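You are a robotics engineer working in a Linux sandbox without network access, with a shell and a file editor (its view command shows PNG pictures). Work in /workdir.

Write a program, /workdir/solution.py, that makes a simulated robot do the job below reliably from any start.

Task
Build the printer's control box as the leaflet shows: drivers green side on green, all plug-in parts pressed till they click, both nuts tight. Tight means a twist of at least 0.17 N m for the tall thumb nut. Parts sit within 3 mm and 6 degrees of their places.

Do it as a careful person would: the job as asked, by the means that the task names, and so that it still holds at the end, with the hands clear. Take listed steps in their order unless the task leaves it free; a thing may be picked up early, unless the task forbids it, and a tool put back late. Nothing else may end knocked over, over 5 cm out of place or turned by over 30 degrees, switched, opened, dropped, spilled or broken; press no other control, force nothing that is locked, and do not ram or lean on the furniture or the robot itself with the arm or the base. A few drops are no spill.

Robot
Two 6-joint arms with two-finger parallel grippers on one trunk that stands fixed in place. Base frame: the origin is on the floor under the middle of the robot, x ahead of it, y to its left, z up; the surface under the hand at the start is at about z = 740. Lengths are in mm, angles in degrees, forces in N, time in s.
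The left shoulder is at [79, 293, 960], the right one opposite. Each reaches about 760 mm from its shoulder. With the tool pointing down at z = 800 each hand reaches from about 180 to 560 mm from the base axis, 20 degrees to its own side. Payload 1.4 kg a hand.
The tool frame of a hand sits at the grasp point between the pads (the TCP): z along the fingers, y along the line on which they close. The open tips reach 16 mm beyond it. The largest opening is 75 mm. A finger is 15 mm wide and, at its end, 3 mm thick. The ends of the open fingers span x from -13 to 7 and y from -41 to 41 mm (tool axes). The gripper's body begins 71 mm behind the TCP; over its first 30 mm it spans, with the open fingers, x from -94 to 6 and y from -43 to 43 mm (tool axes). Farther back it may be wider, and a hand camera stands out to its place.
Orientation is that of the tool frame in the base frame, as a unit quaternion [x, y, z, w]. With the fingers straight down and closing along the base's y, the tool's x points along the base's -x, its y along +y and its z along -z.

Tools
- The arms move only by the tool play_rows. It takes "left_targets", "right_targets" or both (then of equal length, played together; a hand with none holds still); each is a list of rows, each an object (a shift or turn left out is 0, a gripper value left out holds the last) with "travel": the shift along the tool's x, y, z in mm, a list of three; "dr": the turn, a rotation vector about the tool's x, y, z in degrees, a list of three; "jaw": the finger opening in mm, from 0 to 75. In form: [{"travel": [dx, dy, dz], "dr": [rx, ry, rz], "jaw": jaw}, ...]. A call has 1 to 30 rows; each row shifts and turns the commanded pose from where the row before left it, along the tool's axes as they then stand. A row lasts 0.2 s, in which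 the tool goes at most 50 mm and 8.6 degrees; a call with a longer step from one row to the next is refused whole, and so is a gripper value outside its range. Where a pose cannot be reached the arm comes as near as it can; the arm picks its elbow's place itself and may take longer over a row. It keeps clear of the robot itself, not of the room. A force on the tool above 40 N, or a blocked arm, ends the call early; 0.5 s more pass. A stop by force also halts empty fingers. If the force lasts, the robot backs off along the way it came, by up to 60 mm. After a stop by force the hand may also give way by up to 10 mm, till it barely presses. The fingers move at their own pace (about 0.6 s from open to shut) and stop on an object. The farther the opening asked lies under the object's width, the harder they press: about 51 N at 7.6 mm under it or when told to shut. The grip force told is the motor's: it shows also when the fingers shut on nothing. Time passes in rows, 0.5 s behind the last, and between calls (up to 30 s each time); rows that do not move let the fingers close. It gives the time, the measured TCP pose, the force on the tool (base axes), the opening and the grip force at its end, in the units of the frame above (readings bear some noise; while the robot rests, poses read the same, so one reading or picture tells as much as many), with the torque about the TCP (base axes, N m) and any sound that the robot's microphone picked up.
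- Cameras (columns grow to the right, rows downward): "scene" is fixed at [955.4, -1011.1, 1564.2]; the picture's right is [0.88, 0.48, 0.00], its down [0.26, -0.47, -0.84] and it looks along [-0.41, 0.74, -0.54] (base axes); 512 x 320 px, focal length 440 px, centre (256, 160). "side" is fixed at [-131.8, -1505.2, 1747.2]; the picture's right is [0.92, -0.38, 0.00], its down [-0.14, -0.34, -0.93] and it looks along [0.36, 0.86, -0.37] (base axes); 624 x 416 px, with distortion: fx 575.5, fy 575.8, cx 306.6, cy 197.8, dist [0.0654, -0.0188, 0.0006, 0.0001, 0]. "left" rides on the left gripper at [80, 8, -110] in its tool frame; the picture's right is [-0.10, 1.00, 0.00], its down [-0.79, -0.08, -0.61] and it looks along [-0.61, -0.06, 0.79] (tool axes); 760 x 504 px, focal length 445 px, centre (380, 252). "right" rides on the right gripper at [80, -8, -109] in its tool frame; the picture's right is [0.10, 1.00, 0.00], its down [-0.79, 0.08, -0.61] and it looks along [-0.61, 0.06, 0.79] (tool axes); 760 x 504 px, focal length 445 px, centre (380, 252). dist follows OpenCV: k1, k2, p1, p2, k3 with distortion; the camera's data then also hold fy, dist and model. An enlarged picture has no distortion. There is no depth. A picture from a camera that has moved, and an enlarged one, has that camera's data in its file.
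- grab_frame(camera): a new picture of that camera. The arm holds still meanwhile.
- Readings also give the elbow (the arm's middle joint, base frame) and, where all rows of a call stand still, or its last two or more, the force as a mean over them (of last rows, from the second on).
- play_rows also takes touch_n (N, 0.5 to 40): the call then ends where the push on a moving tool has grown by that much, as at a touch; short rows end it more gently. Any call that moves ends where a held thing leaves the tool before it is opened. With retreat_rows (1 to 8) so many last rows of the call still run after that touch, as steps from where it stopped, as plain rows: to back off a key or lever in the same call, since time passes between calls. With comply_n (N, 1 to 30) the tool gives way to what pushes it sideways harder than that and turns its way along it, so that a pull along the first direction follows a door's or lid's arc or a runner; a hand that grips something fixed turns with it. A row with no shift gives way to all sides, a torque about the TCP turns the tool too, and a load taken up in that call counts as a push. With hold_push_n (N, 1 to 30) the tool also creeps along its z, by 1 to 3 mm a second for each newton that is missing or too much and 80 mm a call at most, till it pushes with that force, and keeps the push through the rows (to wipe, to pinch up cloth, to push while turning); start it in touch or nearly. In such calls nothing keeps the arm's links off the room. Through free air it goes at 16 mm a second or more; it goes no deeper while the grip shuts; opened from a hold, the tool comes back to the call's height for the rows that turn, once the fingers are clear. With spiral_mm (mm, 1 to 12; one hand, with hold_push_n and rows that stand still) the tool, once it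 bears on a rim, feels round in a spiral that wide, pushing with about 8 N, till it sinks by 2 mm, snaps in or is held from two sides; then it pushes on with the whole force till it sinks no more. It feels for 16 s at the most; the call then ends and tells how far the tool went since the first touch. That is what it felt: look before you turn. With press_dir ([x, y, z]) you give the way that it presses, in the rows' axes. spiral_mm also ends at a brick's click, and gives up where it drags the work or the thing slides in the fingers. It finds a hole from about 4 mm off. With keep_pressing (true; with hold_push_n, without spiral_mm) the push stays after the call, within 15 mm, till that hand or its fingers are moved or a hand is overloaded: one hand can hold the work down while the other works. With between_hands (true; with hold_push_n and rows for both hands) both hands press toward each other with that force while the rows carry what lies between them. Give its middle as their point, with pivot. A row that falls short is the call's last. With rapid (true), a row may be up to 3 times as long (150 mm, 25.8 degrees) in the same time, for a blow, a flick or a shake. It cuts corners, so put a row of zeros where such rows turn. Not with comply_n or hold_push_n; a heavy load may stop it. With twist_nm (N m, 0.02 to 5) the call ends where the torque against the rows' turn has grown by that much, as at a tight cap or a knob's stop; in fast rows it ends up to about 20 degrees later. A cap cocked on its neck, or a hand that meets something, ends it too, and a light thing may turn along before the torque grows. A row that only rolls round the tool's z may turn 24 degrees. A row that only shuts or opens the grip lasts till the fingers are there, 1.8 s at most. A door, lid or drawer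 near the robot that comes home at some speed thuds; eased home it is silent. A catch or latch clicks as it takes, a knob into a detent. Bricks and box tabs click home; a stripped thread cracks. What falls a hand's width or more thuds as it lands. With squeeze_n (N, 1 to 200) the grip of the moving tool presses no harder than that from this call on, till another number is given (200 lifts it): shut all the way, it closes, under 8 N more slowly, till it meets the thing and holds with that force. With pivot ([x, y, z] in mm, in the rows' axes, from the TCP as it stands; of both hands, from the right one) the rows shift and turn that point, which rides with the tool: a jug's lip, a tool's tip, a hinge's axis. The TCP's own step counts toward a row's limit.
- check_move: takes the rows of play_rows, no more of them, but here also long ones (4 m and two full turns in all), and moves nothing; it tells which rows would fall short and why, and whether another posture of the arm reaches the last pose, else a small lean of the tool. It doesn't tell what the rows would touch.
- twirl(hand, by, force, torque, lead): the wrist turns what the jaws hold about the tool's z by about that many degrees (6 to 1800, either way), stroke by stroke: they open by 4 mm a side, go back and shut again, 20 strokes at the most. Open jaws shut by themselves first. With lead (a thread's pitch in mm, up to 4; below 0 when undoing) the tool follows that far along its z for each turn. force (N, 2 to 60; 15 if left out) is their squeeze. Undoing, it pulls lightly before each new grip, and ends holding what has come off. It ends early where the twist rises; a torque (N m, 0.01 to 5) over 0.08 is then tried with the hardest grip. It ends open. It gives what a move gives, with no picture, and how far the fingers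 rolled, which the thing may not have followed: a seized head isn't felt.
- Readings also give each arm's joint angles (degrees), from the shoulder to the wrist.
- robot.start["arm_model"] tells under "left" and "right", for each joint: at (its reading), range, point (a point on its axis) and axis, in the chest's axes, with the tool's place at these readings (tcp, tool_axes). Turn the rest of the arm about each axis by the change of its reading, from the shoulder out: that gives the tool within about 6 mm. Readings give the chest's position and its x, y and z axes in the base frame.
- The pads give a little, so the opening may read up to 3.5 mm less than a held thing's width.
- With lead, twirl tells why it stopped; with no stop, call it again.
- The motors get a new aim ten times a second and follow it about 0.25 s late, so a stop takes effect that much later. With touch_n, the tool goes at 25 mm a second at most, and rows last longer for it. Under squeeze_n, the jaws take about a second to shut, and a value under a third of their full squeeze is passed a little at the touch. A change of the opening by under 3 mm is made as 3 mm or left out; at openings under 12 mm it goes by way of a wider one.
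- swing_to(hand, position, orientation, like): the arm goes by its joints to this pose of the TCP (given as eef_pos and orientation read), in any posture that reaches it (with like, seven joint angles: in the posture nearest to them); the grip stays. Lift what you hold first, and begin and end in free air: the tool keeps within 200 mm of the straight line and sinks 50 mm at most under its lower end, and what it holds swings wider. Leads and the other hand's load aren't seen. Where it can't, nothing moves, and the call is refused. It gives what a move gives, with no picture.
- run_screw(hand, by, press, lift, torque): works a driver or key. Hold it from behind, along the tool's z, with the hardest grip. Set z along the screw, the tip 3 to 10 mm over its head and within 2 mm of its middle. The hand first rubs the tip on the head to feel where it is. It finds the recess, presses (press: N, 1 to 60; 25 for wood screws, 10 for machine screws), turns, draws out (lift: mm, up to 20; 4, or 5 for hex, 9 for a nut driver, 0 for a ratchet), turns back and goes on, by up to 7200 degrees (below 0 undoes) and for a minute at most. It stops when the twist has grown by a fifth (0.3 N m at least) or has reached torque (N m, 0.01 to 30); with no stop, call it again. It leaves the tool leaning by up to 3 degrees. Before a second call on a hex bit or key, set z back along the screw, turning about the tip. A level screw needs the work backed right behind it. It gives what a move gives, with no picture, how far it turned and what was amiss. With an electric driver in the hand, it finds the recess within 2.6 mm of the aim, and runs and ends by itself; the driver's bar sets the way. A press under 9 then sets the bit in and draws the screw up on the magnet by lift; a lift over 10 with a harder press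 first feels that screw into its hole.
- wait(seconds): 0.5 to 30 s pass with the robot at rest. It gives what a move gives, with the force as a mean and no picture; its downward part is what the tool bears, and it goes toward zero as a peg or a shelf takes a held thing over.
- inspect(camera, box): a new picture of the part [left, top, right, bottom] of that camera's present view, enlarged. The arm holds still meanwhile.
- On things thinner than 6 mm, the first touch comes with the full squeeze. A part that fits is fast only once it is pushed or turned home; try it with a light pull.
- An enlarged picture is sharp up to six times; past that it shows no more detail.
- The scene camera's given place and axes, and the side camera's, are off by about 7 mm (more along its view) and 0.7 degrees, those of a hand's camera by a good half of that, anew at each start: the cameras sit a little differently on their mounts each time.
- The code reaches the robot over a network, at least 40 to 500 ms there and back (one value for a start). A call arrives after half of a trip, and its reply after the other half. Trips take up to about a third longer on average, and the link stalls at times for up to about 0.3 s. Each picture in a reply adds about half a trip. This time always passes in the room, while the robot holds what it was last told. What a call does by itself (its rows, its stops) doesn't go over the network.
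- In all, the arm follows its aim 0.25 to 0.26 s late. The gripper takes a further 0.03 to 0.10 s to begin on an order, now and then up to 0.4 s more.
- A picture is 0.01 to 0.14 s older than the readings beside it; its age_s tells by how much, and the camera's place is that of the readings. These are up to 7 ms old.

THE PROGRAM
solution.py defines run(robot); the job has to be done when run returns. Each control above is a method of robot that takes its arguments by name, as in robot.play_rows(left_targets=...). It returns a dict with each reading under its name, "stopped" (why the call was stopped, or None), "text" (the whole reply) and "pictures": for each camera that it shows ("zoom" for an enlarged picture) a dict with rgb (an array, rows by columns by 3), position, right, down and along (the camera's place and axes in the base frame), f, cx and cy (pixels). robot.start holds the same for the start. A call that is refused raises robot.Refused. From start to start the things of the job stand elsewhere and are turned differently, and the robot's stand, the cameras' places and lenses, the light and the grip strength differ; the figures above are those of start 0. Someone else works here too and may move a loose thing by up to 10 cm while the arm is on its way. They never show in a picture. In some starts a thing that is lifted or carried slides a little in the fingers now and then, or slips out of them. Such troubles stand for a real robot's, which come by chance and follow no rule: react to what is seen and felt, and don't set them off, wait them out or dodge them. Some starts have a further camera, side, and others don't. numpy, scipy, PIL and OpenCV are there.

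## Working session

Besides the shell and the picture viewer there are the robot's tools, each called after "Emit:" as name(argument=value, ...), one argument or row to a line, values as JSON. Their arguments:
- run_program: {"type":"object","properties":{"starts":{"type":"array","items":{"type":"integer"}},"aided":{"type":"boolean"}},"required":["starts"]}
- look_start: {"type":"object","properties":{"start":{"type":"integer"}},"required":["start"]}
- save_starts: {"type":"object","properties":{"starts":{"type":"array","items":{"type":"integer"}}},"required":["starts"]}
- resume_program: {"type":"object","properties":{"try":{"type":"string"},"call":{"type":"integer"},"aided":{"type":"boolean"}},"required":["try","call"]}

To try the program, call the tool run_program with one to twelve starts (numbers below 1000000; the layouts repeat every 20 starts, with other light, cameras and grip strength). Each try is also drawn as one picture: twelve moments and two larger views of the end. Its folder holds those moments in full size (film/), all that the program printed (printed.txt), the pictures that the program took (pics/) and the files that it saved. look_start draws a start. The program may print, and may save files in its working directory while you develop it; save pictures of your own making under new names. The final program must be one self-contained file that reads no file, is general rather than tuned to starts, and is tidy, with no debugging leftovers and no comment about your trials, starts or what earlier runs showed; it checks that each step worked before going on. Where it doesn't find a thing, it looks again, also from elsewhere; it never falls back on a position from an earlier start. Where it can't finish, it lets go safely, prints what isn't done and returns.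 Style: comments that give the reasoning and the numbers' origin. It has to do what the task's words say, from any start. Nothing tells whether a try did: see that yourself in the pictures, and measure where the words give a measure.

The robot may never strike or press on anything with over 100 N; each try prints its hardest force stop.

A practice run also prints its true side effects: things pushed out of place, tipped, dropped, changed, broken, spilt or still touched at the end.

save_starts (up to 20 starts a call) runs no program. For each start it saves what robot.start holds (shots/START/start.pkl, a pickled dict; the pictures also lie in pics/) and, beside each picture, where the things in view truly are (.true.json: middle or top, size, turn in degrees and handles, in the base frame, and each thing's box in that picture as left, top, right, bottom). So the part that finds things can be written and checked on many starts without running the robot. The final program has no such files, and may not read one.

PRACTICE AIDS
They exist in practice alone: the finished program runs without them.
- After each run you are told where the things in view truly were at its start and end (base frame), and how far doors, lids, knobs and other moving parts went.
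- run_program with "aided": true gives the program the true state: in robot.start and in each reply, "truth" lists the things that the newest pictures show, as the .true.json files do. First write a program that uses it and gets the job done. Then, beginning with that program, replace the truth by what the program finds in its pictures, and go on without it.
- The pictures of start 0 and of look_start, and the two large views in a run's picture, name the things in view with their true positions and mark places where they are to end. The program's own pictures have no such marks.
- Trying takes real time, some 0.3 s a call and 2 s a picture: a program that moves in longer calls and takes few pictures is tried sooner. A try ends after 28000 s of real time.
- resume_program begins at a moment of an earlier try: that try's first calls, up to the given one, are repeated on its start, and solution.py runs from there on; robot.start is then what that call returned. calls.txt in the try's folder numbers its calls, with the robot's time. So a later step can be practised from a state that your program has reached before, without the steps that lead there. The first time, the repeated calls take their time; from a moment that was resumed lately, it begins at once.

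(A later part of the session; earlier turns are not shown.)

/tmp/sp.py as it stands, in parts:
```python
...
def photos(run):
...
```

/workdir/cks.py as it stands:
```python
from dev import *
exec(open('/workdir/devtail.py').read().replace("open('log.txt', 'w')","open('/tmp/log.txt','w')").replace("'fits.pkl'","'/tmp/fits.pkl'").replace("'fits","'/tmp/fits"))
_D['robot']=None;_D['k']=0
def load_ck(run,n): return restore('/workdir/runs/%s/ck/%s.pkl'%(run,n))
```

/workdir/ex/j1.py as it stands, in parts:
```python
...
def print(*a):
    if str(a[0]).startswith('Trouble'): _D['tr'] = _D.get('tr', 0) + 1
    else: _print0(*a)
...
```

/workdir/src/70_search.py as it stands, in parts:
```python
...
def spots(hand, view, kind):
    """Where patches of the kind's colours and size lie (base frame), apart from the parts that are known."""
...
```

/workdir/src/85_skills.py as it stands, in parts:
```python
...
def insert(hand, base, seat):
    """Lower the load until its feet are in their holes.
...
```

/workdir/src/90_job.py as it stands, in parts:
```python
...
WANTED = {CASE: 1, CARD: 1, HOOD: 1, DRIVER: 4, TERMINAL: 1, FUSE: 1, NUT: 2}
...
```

```bash
cd /workdir && cat src/80_plan.py; cat hl.sh
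```

```text
# ---------------------------------------------------------------------------
# Planning: which hand takes a part how, and how it is turned by passing it from hand to hand.
# Costs are on one scale, on which a handover counts 10; what can't be done costs infinity.
# ---------------------------------------------------------------------------

# The fingers come up to a part this far from it on each side, and look first from this far back.
PLAY, STANDOFF = 4, 45
# A nut is started on its thread by this many degrees before it is let go.
FIRST_TURN = 60


def reach_cost(hand, *stacks):
    """The cost of being in each of several poses: near a joint's end the soft arm falls short."""
    room = np.min([hand.arm.room(poses) for poses in stacks], axis=0)
    return np.where(room > 2, 0.04 * over(14, room) ** 2, np.inf)


def tilt_of(poses):
    return np.degrees(np.arccos(np.clip(-poses[..., 2, 2], -1, 1)))


def crowding(bench, part, T, width):
    """The cost of the hand's nearness, at pose T, to the other parts, the leaflet and unknown ground."""
    hand = gripper(round(width), PLAY)
    skin, least = carry(T, hand.skin), 10
    for other in bench.parts:
        if other is not part and norm(other.middle - T[:3, 3]) < other.kind.shape.radius + 110:
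            bulk, back = other.kind.bulk, inv(other.T)
            least = min(least, (bulk.clearance(carry(back, skin)) - hand.slack).min(),
                        hand.clearance(carry(inv(T) @ other.T, bulk.points)).min())
    if bench.overstep(skin) > 10:
        return np.inf
    sides = ConvexHull(bench.ground).equations
    beyond = (skin[skin[:, 2] < TABLE + Hand.TRAVEL, :2] @ sides[:, :2].T + sides[:, 2]).max(initial=0)
    return over(3.5, least) ** 2 + over(beyond, 15) ** 1.5 / 25 + 0.3 * over(bench.overstep(skin), -10)


def pick_options(hand, part):
    """For each grasp of a lying part, its cost and the tool's pose in the part's frame.

    The hand may lean sideways a little, since the part lines up with the pads as they shut,
    and may stay higher to keep the fingertips above whatever the part lies on.
    """
    grasps, floor = part.kind.grasps, part.corners[:, 2].min()
    costs, chosen = np.full(len(grasps), np.inf), [None] * len(grasps)
    for skew in (0, -8, 8, -16, 16):
        poses = part.T @ np.array([grasp.T for grasp in grasps]) @ shift(12 * Z) @ spin(skew * X) @ shift(-12 * Z)
        lift = np.array([over(floor + 0.7, carry(T, gripper(round(grasp.width), PLAY).corners)[:, 2].min())
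                         for T, grasp in zip(poses, grasps)])
        poses[:, 2, 3] += lift
        rough = (reach_cost(hand, poses, poses @ shift(-STANDOFF * Z)) + (tilt_of(poses) / 22) ** 2
                 + (skew / 6) ** 2 + 0.6 * lift ** 2 + [grasp.cost for grasp in grasps])
        for i, grasp in enumerate(grasps):
            if rough[i] < costs[i] and lift[i] < grasp.depth + 1 and tilt_of(poses[i]) < 55:
                cost = (rough[i] + crowding(hand.bench, part, poses[i], grasp.width)
                        + 18 * sum(map(grasp.likeness, part.failed)))
                if cost < costs[i]:
                    costs[i], chosen[i] = cost, inv(part.T) @ poses[i]
    return costs, chosen


def finish_options(hand, part, grasps, seat, check=True):
    """For each grasp, the cost of setting the part on its seat with it, and the best of the part's twins."""
    kind, costs, own = part.kind, [], np.array([grasp.cost for grasp in grasps])
    for twin in kind.twins:
        poses = seat @ twin @ np.array([grasp.T for grasp in grasps])
        stacks = [poses, shift(30 * Z) @ poses]
        if kind is NUT:
            stacks += [seat @ spin(-share * FIRST_TURN * Z) @ inv(seat) @ poses for share in (0.5, 1)]
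        cost = reach_cost(hand, *stacks) + (tilt_of(poses) / kind.lean) ** 2 * 9 + own
        cost[(tilt_of(poses) > kind.lean) | (own >= IN_PASSING)] = np.inf
        for i in np.flatnonzero(np.isfinite(cost) & check):
            near = crowding(hand.bench, part, poses[i], grasps[i].width)
            cost[i] += near if near < 9 else np.inf
        costs.append(cost)
    return np.min(costs, axis=0), [kind.twins[i] for i in np.argmin(costs, axis=0)]


def lookout(watcher, T):
    """The pose from which a hand sees most of what the other holds at pose T, from its own side and well clear.
    A little chance in the choice gives each try another line of sight."""
    hand = watcher.other
    points = carry(T @ inv(hand.hold.T), hand.load.kind.bulk.points[::9])
    poses = np.vstack([watcher.viewpoints(points.mean(0), distance, steep=30) for distance in (290, 330, 370, 410)])
    eyes, balls = (poses @ watcher.mount)[:, :3, 3], np.vstack([carry(T, Arm.HULL) + z * Z for z in (0, 45, 90)])
    apart = norm(carry_each(poses, Arm.HULL)[:, :, None] - balls, axis=3) - Arm.BALLS[:, 3:] - np.tile(Arm.BALLS[:, 3], 3)
    beside = (carry_each(poses, -Arm.TOOL[None])[:, 0] - carry(T, -Arm.TOOL))[:, 1] * watcher.arm.side
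    behind = np.array([hidden(points - eye, [(fingers(round(hand.opening)), shift(-eye) @ T)]) for eye in eyes])
    costs = (reach_cost(watcher, poses) + (over(60, apart.min((1, 2))) / 10) ** 2 + (over(220, beside) / 30) ** 2
             + norm(eyes - T[:3, 3], axis=1) / 40 - 15 * (coverage(watcher, poses, points, steep=20) & ~behind).mean(1))
    return poses[(costs + watcher.bench.random.uniform(0, 1.5, len(poses))).argmin()]


def holding_option(hand, hood, seat):
    """How this hand best presses on the hood (at that pose) while the other turns the nut on this seat: cost and pose.

    The turning hand sweeps a cone, from 25 mm round its tips to 110 mm round its body. This hand
    has to keep out of that, and its wrist on its own side.
    """
    stud = (hood @ seat)[:3, 3]
    places = carry(hood, [[-np.sign(seat[0, 3]) * x, y, 34] for x, y in ((58, 0), (54, -32), (54, 32), (0, -35), (0, 35))])
    poses = stack(np.tile(ATTITUDES, (len(places), 1, 1)), np.repeat(places, len(ATTITUDES), axis=0)) @ shift(-TIP * Z)
    costs = reach_cost(hand, poses, shift(30 * Z) @ poses) + (tilt_of(poses) / 30) ** 2
    poses, costs = poses[np.isfinite(costs)], costs[np.isfinite(costs)]
    if not len(poses):
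        return np.inf, None
    skin = carry_each(poses, gripper(0).skin)
    clear = (norm((skin - stud)[..., :2], axis=2) - np.interp(skin[..., 2] - stud[2], (31, 105), (25, 110))).min(1)
    beside = (carry_each(poses, -hand.arm.TOOL[None])[:, 0, 1] - stud[1]) * hand.arm.side
    costs += (over(50, clear) / 20) ** 2 + (over(160, beside) / 40) ** 2 + 0.3 * over(hand.bench.overstep(skin), -10)
    costs[(clear < 5) | (beside < 50) | (carry(inv(hood), skin)[..., 2].min(1) < 34 - 6)] = np.inf
    return costs.min(), poses[costs.argmin()]


def turning_option(hand, hood, seat):
    """How this hand best turns the nut on this seat: cost, its pose in the hood's frame as a stroke begins,
    and the stroke's degrees. Far out it has to lean, and to make do with short strokes.

    The pads are 40 mm over the seat: on the knob from the first turn to the last, with their tips
    5 mm over the hood's top.
    """
    options = []
    for lean in (0, 12, 24):
        grasps = np.array([seat @ pose(turn(-yaw * Z) @ DOWN @ turn(-lean * Y), 40 * Z) @ shift([1, 0, -9])
                           for yaw in range(0, 360, 10)])
        poses = hood @ grasps
        costs = (reach_cost(hand, poses, poses @ shift(-STANDOFF * Z))
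                 + 0.1 * over(hand.bench.overstep(carry_each(poses, Arm.HULL)), -10))
        for stroke in (60, 100, 140):
            total = np.max([np.roll(costs, -k) for k in range(stroke // 10 + 1)], axis=0) + (lean / 12) ** 2 + 140 / stroke
            options.append((total.min(), grasps[total.argmin()], stroke))
    return min(options, key=lambda option: option[0])


def fastening_plan(bench, hood, seat):
    """The best way to tighten the nut on this seat: cost, turning hand, its grasp, stroke, and the other's pose."""
    plans = [(np.inf, None, None, None, None)]
    for hand in bench.hands:
        cost, grasp, stroke = turning_option(hand, hood, seat)
        if np.isfinite(cost):
            more, holder = holding_option(hand.other, hood, seat)
            plans.append((cost + more, hand, grasp, stroke, holder))
    return min(plans, key=lambda plan: plan[0])


def shown(kind, give, takes):
    """For each taking grasp, the share of the part that its camera sees past the giver's fingers."""
    back, middle = inv(give.T), kind.shape.middle
    eyes = carry(back, [carry(take.T, [80, 0, -125]) for take in takes])
    points = carry(back, middle + 0.7 * (kind.bulk.corners - middle))
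    return np.mean([fingers(round(give.width)).cast(point, eyes - point)[0] > 1 for point in points], axis=0)


def pass_costs(kind, gives, takes, spare=0.8):
    """The cost of passing a part from each of some grasps to each of others: the hands must not touch."""
    def nearest(these, those):
        hands = [gripper(round(grasp.width), PLAY) for grasp in those]
        skin = np.vstack([carry(grasp.T, hand.skin) for grasp, hand in zip(those, hands)])
        slack, first = np.concatenate([hand.slack for hand in hands]), np.cumsum([0] + [len(h.skin) for h in hands[:-1]])
        return np.array([np.minimum.reduceat(gripper(round(g.width), PLAY).clearance(carry(inv(g.T), skin)) - slack, first)
                         for g in these])

    least = nearest(gives, takes)
    least = np.minimum(least, (least if gives is takes else nearest(takes, gives)).T)
    # The wrists can't bend far enough for the hands to face each other squarely.
    a, b = (np.array([grasp.T[:3, 2] for grasp in grasps]) for grasps in (gives, takes))
    apart = np.degrees(np.arccos(np.clip(a @ b.T, -1, 1)))
    cost = 10 + 1.5 * over(4, least) ** 2 + 0.4 * over(apart, 150) + [grasp.cost for grasp in takes]
    cost += 60 * over(0.5, np.array([shown(kind, give, takes) for give in gives]))
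    return np.where((least > spare) & (apart < 167), cost, np.inf)


@functools.lru_cache(None)
def pass_table(kind):
    return pass_costs(kind, kind.grasps, kind.grasps)


def meeting_poses(giver):
    """Poses in which a hand can hold a part out to the other, midway between them and well over the table."""
    places = giver.bench.random.uniform([340, -90, 870], [450, 90, 1010], (12000, 3))
    poses = stack(Rotation.from_quat(giver.bench.random.normal(size=(len(places), 4))).as_matrix(), places)
    poses = poses[poses[:, 1, 2] * giver.arm.side < 0.2]
    return poses[np.isfinite(meeting_cost(giver, poses))]


def meeting_cost(hand, poses):
    cost = reach_cost(hand, poses, poses @ shift(-STANDOFF * Z)) + 4 * over(poses[:, 1, 2] * hand.arm.side, -0.3)
    fine = np.flatnonzero(np.isfinite(cost))
    points = carry_each(poses[fine], gripper(30).corners)
    cost[fine[(points[..., 2].min(1) < TABLE + Hand.TRAVEL) | (hand.bench.overstep(points) > 0)]] = np.inf
    return cost


def meeting(giver, poses, relative):
    """The best of the giver's poses for a taker that stands so relative to it: low, lest a part falls far,
    and away from the table's near edge."""
    cost = (meeting_cost(giver, poses) + meeting_cost(giver.other, poses @ relative)
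            + (poses[:, 2, 3] - 870) / 70 + (450 - poses[:, 0, 3]) / 70)
    return cost.min(), poses[cost.argmin()]


def costs_to_go(bench, part, seat):
    """For each hand and grasp, the cost from there to the seat, by three handovers at most."""
    finish = {hand: finish_options(hand, part, part.kind.grasps, seat)[0] for hand in bench.hands}
    costs = finish
    for _ in range(3 * part.kind.small):
        costs = {hand: np.minimum(finish[hand], (pass_table(part.kind) + costs[hand.other]).min(1)) for hand in bench.hands}
    return costs


def case_options(bench, case, loads, seats):
    """Where the case may be pulled to, as (cost of the move, cost of the work there, hand, grasp, pose).

    It only goes toward the robot, along the lane in which it stands, and may be turned. loads are
    the large parts that are still to be put on, with their seats, and seats those of the nuts. The
    plug-in parts need no reckoning: where a hand can turn both nuts, it reaches the sockets between them.
    """
    picks = {(hand, part): pick_options(hand, part)[0] for hand in bench.hands for part in [case] + [p for p, _ in loads]}

    def work(T):
        cost = sum((2 if part.kind is CARD else 1)
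                   * min((picks[hand, part] + finish_options(hand, part, part.kind.grasps, T @ seat, False)[0]).min()
                         for hand in bench.hands).clip(0, 60) for part, seat in loads)
        return cost + sum(min(40, fastening_plan(bench, T @ HOOD_SEAT, seat)[0]) for seat in seats)

    def shoving(way):
        points = np.vstack([np.zeros((1, 3))] + [part.corners for part in bench.parts if part not in bench.built])
        least = min(CASE.bulk.clearance(carry(inv(T), points * [1, 1, 0] + (TABLE + 7) * Z)).min() for T in way)
        return min(0.7 * over(22, least), 20)

    options, (x, y, z) = [(0, work(case.T), None, None, case.T)], case.T[:3, 3]
    grasps = np.array([grasp.T for grasp in CASE.grasps])
    # At x = 390 it still stands wholly on a table whose edge may be as far out as 310.
    for goal_x, yaw in itertools.product({min(x, 390), min(x, 420), min(x, 450)}, range(-180, 180, 15)):
        goal = pose(turn(yaw * Z) @ case.T[:3, :3], [goal_x, y, z])
        way = [blend(case.T, goal, share) for share in np.linspace(0.1, 1, 10)]
        costs = {hand: picks[hand, case] + reach_cost(hand, *(T @ grasps for T in way), goal @ grasps @ shift(-STANDOFF * Z))
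                 for hand in bench.hands}
        hand = min(costs, key=lambda hand: costs[hand].min())
        options.append((3 + costs[hand].min() + abs(yaw) / 45 + shoving(way), work(goal), hand, costs[hand].argmin(), goal))
    return options
#!/bin/bash
# hl.sh run from to: condensed log
W=220 /workdir/lo.sh $1 $2 $3 $4 | grep -v " aim " | sed -E 's/^ ?([0-9]+) [0-9]+ /\1 /; s/moved\(tool\) \[[^]]*\] \[[^]]*\] //; s/measure //; s/vs truth //; s/motor //; s/thumb //; s/ block//; s/votes [0-9.]+//' | cut -c1-${C:-130}
```

```bash
cd /workdir && tail -3 /tmp/smoke/log.txt | cut -c1-200; export OMP_NUM_THREADS=1; cat > /tmp/t.py <<'EOF'
import sys; sys.path.insert(0,'/tmp')
from sp import *
for b,h,v,f in photos('024_start11'):
    b.parts=[]
    print([len(spots(h,v,k)) for k in WANTED])
EOF
python /tmp/t.py
```

```text
  37     68 TROUBLE the card could not be seen well enough to calibrate the arms
  37     68 SKIP Trouble('gave up after 1 tries') 
  38     73    .  l 27 d [ 58.6 -83.8  -2.7]   at [250. 440. 970.] F [-0.3  0.1 -0.3] w 75.0  
[1, 1, 0, 2, 2, 2, 6]
[0, 1, 0, 3, 1, 1, 3]
[1, 1, 0, 3, 2, 2, 5]
[2, 0, 1, 2, 0, 2, 7]
```

Emit:
run_program(
  starts=[200,201,202,204,207,210,213,214,216,217,218,219],
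  aided=true,
)

```text
start 200: the program ran to its end; ended at 1999 s after 1034 calls; force stops 0; side effects: none; picture: runs/028_start200/film.png
truly, at the start (base frame, mm): controller case middle [560.0, 50.0, 754.0], turned -90.0 degrees; controller card middle [543.0, -188.0, 760.0], turned -13.0 degrees; fan hood middle [494.0, 377.0, 768.0], turned -105.0 degrees; motor driver middle [449.0, -290.0, 757.0], turned -75.0 degrees; motor driver middle [406.0, -347.0, 757.0], turned -7.0 degrees; motor driver middle [450.0, -318.0, 757.0], turned 61.0 degrees; motor driver middle [572.0, -282.0, 748.0], turned -150.0 degrees; flat fuse middle [362.0, -220.0, 749.0], turned -52.0 degrees; terminal block middle [401.0, -269.0, 757.0], turned -86.0 degrees; tall thumb nut middle [506.0, 180.0, 754.0], turned -73.0 degrees; tall thumb nut middle [353.0, 366.0, 756.0], turned 106.0 degrees; fan hood board middle [439.0, 330.0, 743.0], turned -90.0 degrees; circuit parts board middle [459.0, -235.0, 747.0], turned -86.0 degrees
truly, at the end (base frame, mm): controller case middle [380.0, 64.0, 754.0], turned 60.0 degrees; controller card middle [376.0, 66.0, 761.0], turned 60.0 degrees; fan hood middle [376.0, 66.0, 776.0], turned -120.0 degrees; motor driver middle [350.0, 65.0, 768.0], turned 60.0 degrees; motor driver middle [336.0, 40.0, 768.0], turned 60.0 degrees; motor driver middle [364.0, 89.0, 768.0], turned 60.0 degrees; motor driver middle [378.0, 113.0, 768.0], turned 60.0 degrees; flat fuse middle [413.0, 89.0, 765.0], turned -120.0 degrees; terminal block middle [376.0, 22.0, 765.0], turned 60.0 degrees; tall thumb nut middle [419.0, 140.0, 781.0], turned 39.0 degrees; tall thumb nut middle [333.0, -8.0, 781.0], turned 76.0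 degrees; fan hood board middle [441.0, 330.0, 743.0], turned -90.0 degrees; circuit parts board middle [461.0, -236.0, 747.0], turned -86.0 degrees
The control box is built.
troubles 2 real 7689 cpu 555

start 201: the program ran to its end; ended at 2502 s after 1369 calls; force stops 0; side effects: none; picture: runs/028_start201/film.png
truly, at the start (base frame, mm): controller case middle [533.0, 95.0, 754.0], turned 83.0 degrees; controller card middle [558.0, -97.0, 759.0], turned -170.0 degrees; fan hood middle [476.0, 491.0, 768.0], turned 131.0 degrees; motor driver middle [416.0, -279.0, 754.0], turned -150.0 degrees; motor driver middle [432.0, -310.0, 754.0], turned 79.0 degrees; motor driver middle [500.0, -238.0, 758.0], turned -147.0 degrees; motor driver middle [416.0, -222.0, 754.0], turned -168.0 degrees; flat fuse middle [509.0, -336.0, 745.0], turned 12.0 degrees; terminal block middle [570.0, -310.0, 745.0], turned -15.0 degrees; tall thumb nut middle [469.0, 335.0, 756.0], turned -82.0 degrees; tall thumb nut middle [435.0, 254.0, 756.0], turned 26.0 degrees; circuit parts board middle [460.0, -180.0, 747.0], turned -90.0 degrees; fan hood board middle [438.0, 378.0, 743.0], turned -92.0 degrees
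truly, at the end (base frame, mm): controller case middle [396.0, 97.0, 754.0], turned 64.0 degrees; controller card middle [392.0, 98.0, 761.0], turned 64.0 degrees; fan hood middle [391.0, 98.0, 776.0], turned 64.0 degrees; motor driver middle [366.0, 95.0, 768.0], turned 64.0 degrees; motor driver middle [390.0, 146.0, 768.0], turned 64.0 degrees; motor driver middle [378.0, 120.0, 768.0], turned 64.0 degrees; motor driver middle [354.0, 70.0, 768.0], turned 64.0 degrees; flat fuse middle [426.0, 124.0, 765.0], turned -116.0 degrees; terminal block middle [395.0, 54.0, 765.0], turned -116.0 degrees; tall thumb nut middle [354.0, 21.0, 781.0], turned 133.0 degrees; tall thumb nut middle [430.0, 176.0, 781.0], turned -73.0 degrees; fan hood board middle [440.0, 378.0, 743.0], turned -92.0 degrees; circuit parts board middle [459.0, -180.0, 747.0], turned -90.0 degrees
The control box is built.
troubles 16 real 8802 cpu 725

start 202: the program ran to its end; ended at 2063 s after 1041 calls; force stops 0; side effects: none; picture: runs/028_start202/film.png
truly, at the start (base frame, mm): controller case middle [454.0, 158.0, 754.0], turned -168.0 degrees; controller card middle [464.0, -9.0, 762.0], turned 37.0 degrees; fan hood middle [429.0, 502.0, 768.0], turned 84.0 degrees; motor driver middle [475.0, -168.0, 758.0], turned 50.0 degrees; motor driver middle [396.0, -259.0, 755.0], turned 159.0 degrees; motor driver middle [385.0, -230.0, 757.0], turned -13.0 degrees; motor driver middle [408.0, -215.0, 756.0], turned -179.0 degrees; flat fuse middle [347.0, -121.0, 749.0], turned -12.0 degrees; terminal block middle [350.0, -163.0, 757.0], turned -87.0 degrees; tall thumb nut middle [271.0, 316.0, 753.0], turned -165.0 degrees; tall thumb nut middle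 [370.0, 321.0, 756.0], turned -39.0 degrees; fan hood board middle [363.0, 412.0, 743.0], turned -87.0 degrees; orange t-shirt middle [611.0, -422.0, 776.0], its own corners (two of the hem, then the upper outer ends) [[615.0, -501.0, 745.0], [607.0, -429.0, 745.0], [709.0, -373.0, 745.0], [534.0, -477.0, 745.0]], the middle of its top edge [633.0, -338.0, 749.0], 21% lying open; circuit parts board middle [408.0, -130.0, 747.0], turned -87.0 degrees; laundry bin middle [620.0, -425.0, 782.0], turned 0.0 degrees
truly, at the end (base frame, mm): controller case middle [378.0, 159.0, 754.0], turned 65.0 degrees; controller card middle [374.0, 161.0, 761.0], turned 65.0 degrees; fan hood middle [374.0, 160.0, 776.0], turned 65.0 degrees; motor driver middle [360.0, 183.0, 768.0], turned 65.0 degrees; motor driver middle [372.0, 208.0, 768.0], turned 65.0 degrees; motor driver middle [336.0, 132.0, 768.0], turned 65.0 degrees; motor driver middle [348.0, 157.0, 768.0], turned 65.0 degrees; flat fuse middle [409.0, 187.0, 765.0], turned -115.0 degrees; terminal block middle [378.0, 117.0, 765.0], turned 64.0 degrees; tall thumb nut middle [411.0, 238.0, 781.0], turned -154.0 degrees; tall thumb nut middle [337.0, 83.0, 781.0], turned 73.0 degrees; fan hood board middle [363.0, 412.0, 743.0], turned -87.0 degrees; circuit parts board middle [405.0, -131.0, 747.0], turned -87.0 degrees; orange t-shirt middle [611.0, -422.0, 776.0], its own corners (two of the hem, then the upper outer ends) [[615.0, -501.0, 745.0], [607.0, -429.0, 745.0], [709.0, -373.0, 745.0], [534.0, -477.0, 745.0]], the middle of its top edge [633.0, -338.0, 749.0], 21% lying open; laundry bin middle [620.0, -425.0, 782.0], turned 0.0 degrees
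The control box is built.
troubles 2 real 8144 cpu 667

start 204: the program ran to its end; ended at 3023 s after 1573 calls; force stops 0; side effects: control case on the floor; control board on the floor; control driver0 on the floor; control driver1 on the floor; control driver2 on the floor; control driver3 on the floor; picture: runs/028_start204/film.png
truly, at the start (base frame, mm): controller case middle [600.0, 153.0, 754.0], turned 88.0 degrees; controller card middle [549.0, -67.0, 759.0], turned -84.0 degrees; fan hood middle [529.0, 503.0, 768.0], turned -101.0 degrees; motor driver middle [448.0, -149.0, 755.0], turned 164.0 degrees; motor driver middle [389.0, -218.0, 757.0], turned -1.0 degrees; motor driver middle [448.0, -229.0, 757.0], turned 6.0 degrees; motor driver middle [343.0, -194.0, 748.0], turned -108.0 degrees; flat fuse middle [380.0, -32.0, 749.0], turned 109.0 degrees; terminal block middle [570.0, -180.0, 745.0], turned 177.0 degrees; tall thumb nut middle [469.0, 311.0, 756.0], turned 70.0 degrees; fan hood board middle [485.0, 447.0, 743.0], turned -101.0 degrees; circuit parts board middle [460.0, -130.0, 747.0], turned -90.0 degrees; orange t-shirt middle [661.0, -422.0, 776.0], its own corners (two of the hem, then the upper outer ends) [[666.0, -501.0, 745.0], [657.0, -429.0, 745.0], [759.0, -372.0, 745.0], [584.0, -477.0, 745.0]], the middle of its top edge [684.0, -338.0, 749.0], 21% lying open; laundry bin middle [670.0, -425.0, 782.0], turned 0.0 degrees
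truly, at the end (base frame, mm): controller case middle [253.0, -207.0, 14.0], turned -124.0 degrees; controller card middle [252.0, -210.0, 20.0], turned -125.0 degrees; fan hood middle [257.0, -209.0, 36.0], turned -124.0 degrees; tall thumb nut middle [304.0, -138.0, 41.0], turned -23.0 degrees; tall thumb nut middle [208.0, -281.0, 45.0], turned -40.0 degrees; fan hood board middle [486.0, 446.0, 743.0], turned -101.0 degrees; circuit parts board middle [454.0, -124.0, 747.0], turned -91.0 degrees
cut
troubles 24 real 9507 cpu 727

start 207: the program ran to its end; ended at 3084 s after 1561 calls; force stops 0; side effects: none; picture: runs/028_start207/film.png
truly, at the start (base frame, mm): controller case middle [442.0, 55.0, 754.0], turned -139.0 degrees; controller card middle [454.0, -135.0, 763.0], turned -15.0 degrees; fan hood middle [430.0, 415.0, 768.0], turned 4.0 degrees; motor driver middle [436.0, -312.0, 757.0], turned -33.0 degrees; motor driver middle [488.0, -270.0, 758.0], turned -87.0 degrees; motor driver middle [450.0, -248.0, 757.0], turned 24.0 degrees; motor driver middle [401.0, -359.0, 757.0], turned -114.0 degrees; flat fuse middle [348.0, -93.0, 743.0], turned 69.0 degrees; terminal block middle [341.0, -357.0, 748.0], turned -140.0 degrees; tall thumb nut middle [316.0, 211.0, 756.0], turned 15.0 degrees; tall thumb nut middle [365.0, 275.0, 756.0], turned 110.0 degrees; circuit parts board middle [453.0, -235.0, 747.0], turned -92.0 degrees; fan hood board middle [408.0, 337.0, 743.0], turned -91.0 degrees; orange t-shirt middle [611.0, -522.0, 776.0], its own corners (two of the hem, then the upper outer ends) [[615.0, -601.0, 745.0], [607.0, -529.0, 745.0], [709.0, -473.0, 745.0], [534.0, -577.0, 745.0]], the middle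 of its top edge [633.0, -438.0, 749.0], 21% lying open; laundry bin middle [620.0, -525.0, 782.0], turned 0.0 degrees
truly, at the end (base frame, mm): controller case middle [365.0, 56.0, 754.0], turned -137.0 degrees; controller card middle [368.0, 53.0, 761.0], turned -137.0 degrees; fan hood middle [368.0, 52.0, 776.0], turned 43.0 degrees; motor driver middle [414.0, 65.0, 768.0], turned -137.0 degrees; flat fuse middle [327.0, 42.0, 765.0], turned -137.0 degrees; terminal block middle [381.0, 95.0, 765.0], turned -137.0 degrees; tall thumb nut middle [305.0, -6.0, 781.0], turned 88.0 degrees; tall thumb nut middle [431.0, 111.0, 782.0], turned -137.0 degrees; fan hood board middle [408.0, 336.0, 743.0], turned -91.0 degrees; circuit parts board middle [453.0, -236.0, 747.0], turned -92.0 degrees; orange t-shirt middle [611.0, -522.0, 776.0], its own corners (two of the hem, then the upper outer ends) [[615.0, -601.0, 745.0], [607.0, -529.0, 745.0], [709.0, -473.0, 745.0], [534.0, -577.0, 745.0]], the middle of its top edge [633.0, -438.0, 749.0], 21% lying open; laundry bin middle [620.0, -525.0, 782.0], turned 0.0 degrees
cut
troubles 16 real 9560 cpu 866

start 210: the program ran to its end; ended at 2322 s after 1205 calls; force stops 0; side effects: none; picture: runs/028_start210/film.png
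truly, at the start (base frame, mm): controller case middle [610.0, 100.0, 754.0], turned -90.0 degrees; controller card middle [551.0, -80.0, 764.0], turned -95.0 degrees; fan hood middle [572.0, 449.0, 768.0], turned 61.0 degrees; motor driver middle [464.0, -226.0, 757.0], turned -160.0 degrees; motor driver middle [591.0, -317.0, 758.0], turned 137.0 degrees; motor driver middle [400.0, -195.0, 751.0], turned -180.0 degrees; motor driver middle [541.0, -268.0, 758.0], turned 163.0 degrees; flat fuse middle [476.0, -34.0, 749.0], turned -114.0 degrees; terminal block middle [457.0, -307.0, 751.0], turned 94.0 degrees; tall thumb nut middle [453.0, 342.0, 756.0], turned 69.0 degrees; tall thumb nut middle [556.0, 251.0, 756.0], turned -158.0 degrees; fan hood board middle [512.0, 378.0, 743.0], turned -82.0 degrees; orange t-shirt middle [711.0, -472.0, 776.0], its own corners (two of the hem, then the upper outer ends) [[716.0, -551.0, 745.0], [707.0, -479.0, 745.0], [809.0, -422.0, 745.0], [634.0, -527.0, 745.0]], the middle of its top edge [734.0, -388.0, 749.0], 21% lying open; circuit parts board middle [514.0, -180.0, 747.0], turned -89.0 degrees; laundry bin middle [720.0, -475.0, 782.0], turned 0.0 degrees
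truly, at the end (base frame, mm): controller case middle [391.0, 107.0, 754.0], turned 24.0 degrees; controller card middle [389.0, 111.0, 761.0], turned 24.0 degrees; fan hood middle [390.0, 111.0, 776.0], turned 24.0 degrees; motor driver middle [368.0, 126.0, 768.0], turned 24.0 degrees; motor driver middle [393.0, 137.0, 768.0], turned 23.0 degrees; motor driver middle [419.0, 148.0, 768.0], turned 24.0 degrees; motor driver middle [342.0, 115.0, 768.0], turned 24.0 degrees; flat fuse middle [433.0, 108.0, 765.0], turned -156.0 degrees; terminal block middle [363.0, 76.0, 765.0], turned -157.0 degrees; tall thumb nut middle [468.0, 146.0, 781.0], turned 94.0 degrees; tall thumb nut middle [311.0, 77.0, 781.0], turned -170.0 degrees; fan hood board middle [512.0, 378.0, 743.0], turned -82.0 degrees; circuit parts board middle [516.0, -180.0, 747.0], turned -89.0 degrees
The control box is built.
troubles 5 real 8391 cpu 596

start 213: the program ran to its end; ended at 2688 s after 1364 calls; force stops 1, the hardest at 40 N; side effects: none; picture: runs/028_start213/film.png
truly, at the start (base frame, mm): controller case middle [391.0, 101.0, 754.0], turned 33.0 degrees; controller card middle [419.0, -132.0, 757.0], turned -46.0 degrees; fan hood middle [371.0, 417.0, 768.0], turned -138.0 degrees; motor driver middle [235.0, -318.0, 757.0], turned -139.0 degrees; motor driver middle [278.0, -297.0, 757.0], turned 117.0 degrees; motor driver middle [330.0, -292.0, 758.0], turned -91.0 degrees; flat fuse middle [206.0, -121.0, 746.0], turned 1.0 degrees; terminal block middle [233.0, -269.0, 751.0], turned 166.0 degrees; tall thumb nut middle [204.0, 214.0, 750.0], turned 52.0 degrees; tall thumb nut middle [224.0, 396.0, 753.0], turned -109.0 degrees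; circuit parts board middle [310.0, -180.0, 747.0], turned -90.0 degrees; fan hood board middle [314.0, 406.0, 743.0], turned -82.0 degrees; control box leaflet middle [643.0, 129.0, 873.0], turned -92.0 degrees
truly, at the end (base frame, mm): controller case middle [368.0, 100.0, 754.0], turned -1.0 degrees; controller card middle [368.0, 104.0, 761.0], turned -1.0 degrees; fan hood middle [368.0, 104.0, 776.0], turned 179.0 degrees; motor driver middle [383.0, 126.0, 768.0], turned -1.0 degrees; motor driver middle [355.0, 127.0, 768.0], turned -2.0 degrees; motor driver middle [327.0, 127.0, 768.0], turned -1.0 degrees; terminal block middle [330.0, 83.0, 765.0], turned 179.0 degrees; tall thumb nut middle [454.0, 103.0, 781.0], turned -24.0 degrees; tall thumb nut middle [282.0, 107.0, 781.0], turned 35.0 degrees; fan hood board middle [313.0, 406.0, 743.0], turned -82.0 degrees; orange t-shirt middle [511.0, -472.0, 776.0], its own corners (two of the hem, then the upper outer ends) [[515.0, -551.0, 745.0], [507.0, -479.0, 745.0], [609.0, -423.0, 745.0], [434.0, -527.0, 745.0]], the middle of its top edge [533.0, -388.0, 749.0], 21% lying open; circuit parts board middle [308.0, -186.0, 747.0], turned -90.0 degrees; laundry bin middle [520.0, -475.0, 782.0], turned 0.0 degrees
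The control box is built.
troubles 21 real 9248 cpu 700

start 214: the program ran to its end; ended at 2356 s after 1208 calls; force stops 0; side effects: none; picture: runs/028_start214/film.png
truly, at the start (base frame, mm): controller case middle [465.0, 36.0, 754.0], turned -26.0 degrees; controller card middle [460.0, -157.0, 758.0], turned 158.0 degrees; fan hood middle [301.0, 407.0, 768.0], turned 62.0 degrees; motor driver middle [242.0, -284.0, 750.0], turned -167.0 degrees; motor driver middle [268.0, -344.0, 757.0], turned -147.0 degrees; motor driver middle [332.0, -327.0, 757.0], turned 104.0 degrees; motor driver middle [422.0, -244.0, 756.0], turned 101.0 degrees; flat fuse middle [299.0, -96.0, 749.0], turned 114.0 degrees; terminal block middle [316.0, -293.0, 751.0], turned 114.0 degrees; tall thumb nut middle [424.0, 274.0, 756.0], turned -133.0 degrees; tall thumb nut middle [320.0, 231.0, 756.0], turned -143.0 degrees; circuit parts board middle [360.0, -230.0, 747.0], turned -90.0 degrees; fan hood board middle [392.0, 321.0, 743.0], turned -82.0 degrees; control box leaflet middle [701.0, 133.0, 873.0], turned -92.0 degrees; orange t-shirt middle [561.0, -522.0, 776.0], its own corners (two of the hem, then the upper outer ends) [[565.0, -601.0, 745.0], [557.0, -529.0, 745.0], [659.0, -473.0, 745.0], [484.0, -577.0, 745.0]], the middle of its top edge [583.0, -438.0, 749.0], 21% lying open
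truly, at the end (base frame, mm): controller case middle [394.0, 53.0, 754.0], turned 45.0 degrees; controller card middle [391.0, 56.0, 761.0], turned 45.0 degrees; fan hood middle [391.0, 57.0, 776.0], turned 45.0 degrees; motor driver middle [405.0, 102.0, 768.0], turned 45.0 degrees; motor driver middle [385.0, 82.0, 768.0], turned 45.0 degrees; motor driver middle [345.0, 42.0, 768.0], turned 45.0 degrees; motor driver middle [365.0, 62.0, 768.0], turned 45.0 degrees; flat fuse middle [432.0, 69.0, 765.0], turned 45.0 degrees; terminal block middle [379.0, 14.0, 765.0], turned 45.0 degrees; tall thumb nut middle [330.0, -4.0, 781.0], turned 112.0 degrees; tall thumb nut middle [452.0, 117.0, 781.0], turned -64.0 degrees; fan hood board middle [396.0, 324.0, 743.0], turned -82.0 degrees; circuit parts board middle [359.0, -229.0, 747.0], turned -90.0 degrees; orange t-shirt middle [561.0, -522.0, 776.0], its own corners (two of the hem, then the upper outer ends) [[565.0, -601.0, 745.0], [557.0, -529.0, 745.0], [659.0, -473.0, 745.0], [484.0, -577.0, 745.0]], the middle of its top edge [583.0, -438.0, 749.0], 21% lying open; laundry bin middle [570.0, -525.0, 782.0], turned 0.0 degrees
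The control box is built.
troubles 10 real 8961 cpu 680

start 216: the program ran to its end; ended at 3062 s after 1419 calls; force stops 0; side effects: none; picture: runs/028_start216/film.png
truly, at the start (base frame, mm): controller case middle [485.0, -2.0, 754.0], turned -76.0 degrees; controller card middle [475.0, -204.0, 757.0], turned 109.0 degrees; fan hood middle [270.0, 358.0, 768.0], turned 142.0 degrees; motor driver middle [302.0, -397.0, 757.0], turned -78.0 degrees; motor driver middle [253.0, -298.0, 753.0], turned -14.0 degrees; motor driver middle [300.0, -293.0, 757.0], turned 85.0 degrees; motor driver middle [353.0, -395.0, 757.0], turned -174.0 degrees; flat fuse middle [312.0, -188.0, 749.0], turned -117.0 degrees; terminal block middle [253.0, -380.0, 748.0], turned -162.0 degrees; tall thumb nut middle [424.0, 199.0, 756.0], turned 144.0 degrees; tall thumb nut middle [368.0, 158.0, 753.0], turned -51.0 degrees; fan hood board middle [357.0, 310.0, 743.0], turned -90.0 degrees; circuit parts board middle [360.0, -280.0, 747.0], turned -90.0 degrees
truly, at the end (base frame, mm): controller case middle [401.0, 20.0, 754.0], turned 56.0 degrees; controller card middle [397.0, 22.0, 761.0], turned 56.0 degrees; fan hood middle [397.0, 23.0, 776.0], turned 56.0 degrees; motor driver middle [356.0, 0.0, 768.0], turned 56.0 degrees; motor driver middle [387.0, 46.0, 768.0], turned 56.0 degrees; motor driver middle [371.0, 23.0, 768.0], turned 55.0 degrees; motor driver middle [403.0, 69.0, 768.0], turned 55.0 degrees; flat fuse middle [436.0, 42.0, 765.0], turned -124.0 degrees; terminal block middle [394.0, -22.0, 765.0], turned 55.0 degrees; tall thumb nut middle [447.0, 46.0, 808.0], turned -22.0 degrees; tall thumb nut middle [446.0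, 93.0, 781.0], turned -168.0 degrees; fan hood board middle [357.0, 309.0, 743.0], turned -90.0 degrees; circuit parts board middle [362.0, -279.0, 747.0], turned -91.0 degrees; orange t-shirt middle [561.0, -572.0, 776.0], its own corners (two of the hem, then the upper outer ends) [[565.0, -651.0, 745.0], [557.0, -579.0, 745.0], [659.0, -523.0, 745.0], [484.0, -627.0, 745.0]], the middle of its top edge [583.0, -488.0, 749.0], 21% lying open; laundry bin middle [570.0, -575.0, 782.0], turned 0.0 degrees
SKIP 9 Late()
The control box is built.
troubles 23 real 8179 cpu 907

start 217: the program ran to its end; ended at 2326 s after 1083 calls; force stops 0; side effects: none; picture: runs/028_start217/film.png
truly, at the start (base frame, mm): controller case middle [463.0, 103.0, 754.0], turned -36.0 degrees; controller card middle [488.0, -88.0, 763.0], turned -29.0 degrees; fan hood middle [452.0, 418.0, 768.0], turned 41.0 degrees; motor driver middle [441.0, -250.0, 758.0], turned -169.0 degrees; motor driver middle [397.0, -197.0, 757.0], turned 66.0 degrees; motor driver middle [388.0, -312.0, 756.0], turned -173.0 degrees; motor driver middle [345.0, -236.0, 757.0], turned 19.0 degrees; flat fuse middle [382.0, -173.0, 749.0], turned -151.0 degrees; terminal block middle [383.0, -264.0, 751.0], turned -84.0 degrees; tall thumb nut middle [313.0, 297.0, 753.0], turned 130.0 degrees; tall thumb nut middle [328.0, 243.0, 755.0], turned -70.0 degrees; fan hood board middle [383.0, 399.0, 743.0], turned -77.0 degrees; circuit parts board middle [413.0, -179.0, 747.0], turned -95.0 degrees; control box leaflet middle [744.0, 178.0, 873.0], turned -84.0 degrees; orange t-shirt middle [611.0, -472.0, 776.0], its own corners (two of the hem, then the upper outer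 ends) [[615.0, -551.0, 745.0], [607.0, -479.0, 745.0], [709.0, -423.0, 745.0], [534.0, -527.0, 745.0]], the middle of its top edge [633.0, -388.0, 749.0], 21% lying open; laundry bin middle [620.0, -475.0, 782.0], turned 0.0 degrees
truly, at the end (base frame, mm): controller case middle [382.0, 116.0, 754.0], turned -110.0 degrees; controller card middle [387.0, 115.0, 761.0], turned -110.0 degrees; fan hood middle [386.0, 115.0, 776.0], turned 70.0 degrees; motor driver middle [422.0, 147.0, 768.0], turned -110.0 degrees; motor driver middle [412.0, 120.0, 768.0], turned -111.0 degrees; flat fuse middle [355.0, 86.0, 766.0], turned -110.0 degrees; terminal block middle [379.0, 158.0, 765.0], turned -110.0 degrees; tall thumb nut middle [356.0, 34.0, 781.0], turned -151.0 degrees; tall thumb nut middle [416.0, 195.0, 781.0], turned 41.0 degrees; fan hood board middle [383.0, 399.0, 743.0], turned -77.0 degrees; circuit parts board middle [413.0, -182.0, 747.0], turned -94.0 degrees; orange t-shirt middle [611.0, -472.0, 776.0], its own corners (two of the hem, then the upper outer ends) [[615.0, -551.0, 745.0], [607.0, -479.0, 745.0], [709.0, -423.0, 745.0], [534.0, -527.0, 745.0]], the middle of its top edge [633.0, -388.0, 749.0], 21% lying open; laundry bin middle [620.0, -475.0, 782.0], turned 0.0 degrees
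The control box is built.
troubles 1 real 8785 cpu 594

start 218: the program ran to its end; ended at 2357 s after 1242 calls; force stops 0; side effects: none; picture: runs/028_start218/film.png
truly, at the start (base frame, mm): controller case middle [560.0, 200.0, 754.0], turned -90.0 degrees; controller card middle [536.0, 14.0, 762.0], turned 34.0 degrees; fan hood middle [500.0, 598.0, 768.0], turned 21.0 degrees; motor driver middle [530.0, -83.0, 754.0], turned 152.0 degrees; motor driver middle [543.0, -150.0, 758.0], turned -103.0 degrees; motor driver middle [481.0, -152.0, 758.0], turned -169.0 degrees; motor driver middle [571.0, -230.0, 750.0], turned -17.0 degrees; flat fuse middle [396.0, 8.0, 749.0], turned 170.0 degrees; terminal block middle [438.0, -155.0, 751.0], turned -49.0 degrees; tall thumb nut middle [534.0, 404.0, 756.0], turned -86.0 degrees; tall thumb nut middle [350.0, 468.0, 750.0], turned 164.0 degrees; fan hood board middle [473.0, 511.0, 743.0], turned -96.0 degrees; orange t-shirt middle [661.0, -372.0, 776.0], its own corners (two of the hem, then the upper outer ends) [[666.0, -451.0, 745.0], [657.0, -379.0, 745.0], [759.0, -322.0, 745.0], [584.0, -427.0, 745.0]], the middle of its top edge [684.0, -288.0, 749.0], 21% lying open; circuit parts board middle [460.0, -80.0, 747.0], turned -90.0 degrees; laundry bin middle [670.0, -375.0, 782.0], turned 0.0 degrees
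truly, at the end (base frame, mm): controller case middle [403.0, 202.0, 754.0], turned 47.0 degrees; controller card middle [400.0, 205.0, 761.0], turned 47.0 degrees; fan hood middle [401.0, 205.0, 776.0], turned 47.0 degrees; motor driver middle [394.0, 230.0, 768.0], turned 48.0 degrees; motor driver middle [375.0, 209.0, 768.0], turned 47.0 degrees; motor driver middle [356.0, 189.0, 768.0], turned 47.0 degrees; motor driver middle [413.0, 250.0, 768.0], turned 47.0 degrees; flat fuse middle [441.0, 219.0, 765.0], turned 47.0 degrees; terminal block middle [391.0, 162.0, 765.0], turned -133.0 degrees; tall thumb nut middle [458.0, 268.0, 781.0], turned -91.0 degrees; tall thumb nut middle [342.0, 142.0, 781.0], turned 150.0 degrees; fan hood board middle [473.0, 511.0, 743.0], turned -96.0 degrees
The control box is built.
troubles 5 real 9315 cpu 638

start 219: the program ran to its end; ended at 2462 s after 1220 calls; force stops 1, the hardest at 56 N; side effects: none; picture: runs/028_start219/film.png
truly, at the start (base frame, mm): controller case middle [449.0, 146.0, 754.0], turned 9.0 degrees; controller card middle [472.0, -64.0, 764.0], turned -66.0 degrees; fan hood middle [311.0, 480.0, 768.0], turned -101.0 degrees; motor driver middle [469.0, -177.0, 758.0], turned 173.0 degrees; motor driver middle [338.0, -251.0, 757.0], turned -70.0 degrees; motor driver middle [380.0, -225.0, 757.0], turned -54.0 degrees; motor driver middle [425.0, -244.0, 758.0], turned 159.0 degrees; flat fuse middle [347.0, -18.0, 749.0], turned -13.0 degrees; terminal block middle [510.0, -170.0, 750.0], turned 90.0 degrees; tall thumb nut middle [467.0, 380.0, 756.0], turned -53.0 degrees; tall thumb nut middle [437.0, 295.0, 755.0], turned -91.0 degrees; circuit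 parts board middle [410.0, -130.0, 747.0], turned -90.0 degrees; fan hood board middle [392.0, 435.0, 743.0], turned -91.0 degrees
truly, at the end (base frame, mm): controller case middle [398.0, 162.0, 754.0], turned 19.0 degrees; controller card middle [396.0, 166.0, 761.0], turned 20.0 degrees; fan hood middle [396.0, 167.0, 776.0], turned -160.0 degrees; motor driver middle [402.0, 192.0, 768.0], turned 20.0 degrees; motor driver middle [376.0, 182.0, 768.0], turned 20.0 degrees; motor driver middle [349.0, 173.0, 768.0], turned 20.0 degrees; motor driver middle [428.0, 201.0, 768.0], turned 20.0 degrees; flat fuse middle [439.0, 161.0, 765.0], turned -160.0 degrees; terminal block middle [368.0, 133.0, 765.0], turned -160.0 degrees; tall thumb nut middle [477.0, 195.0, 781.0], turned -87.0 degrees; tall thumb nut middle [315.0, 138.0, 781.0], turned 6.0 degrees; fan hood board middle [393.0, 434.0, 743.0], turned -90.0 degrees; circuit parts board middle [422.0, -132.0, 747.0], turned -91.0 degrees; orange t-shirt middle [611.0, -422.0, 776.0], its own corners (two of the hem, then the upper outer ends) [[615.0, -501.0, 745.0], [607.0, -429.0, 745.0], [709.0, -373.0, 745.0], [534.0, -477.0, 745.0]], the middle of its top edge [633.0, -338.0, 749.0], 21% lying open; laundry bin middle [620.0, -425.0, 782.0], turned 0.0 degrees
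The control box is built.
troubles 10 real 8829 cpu 554
```

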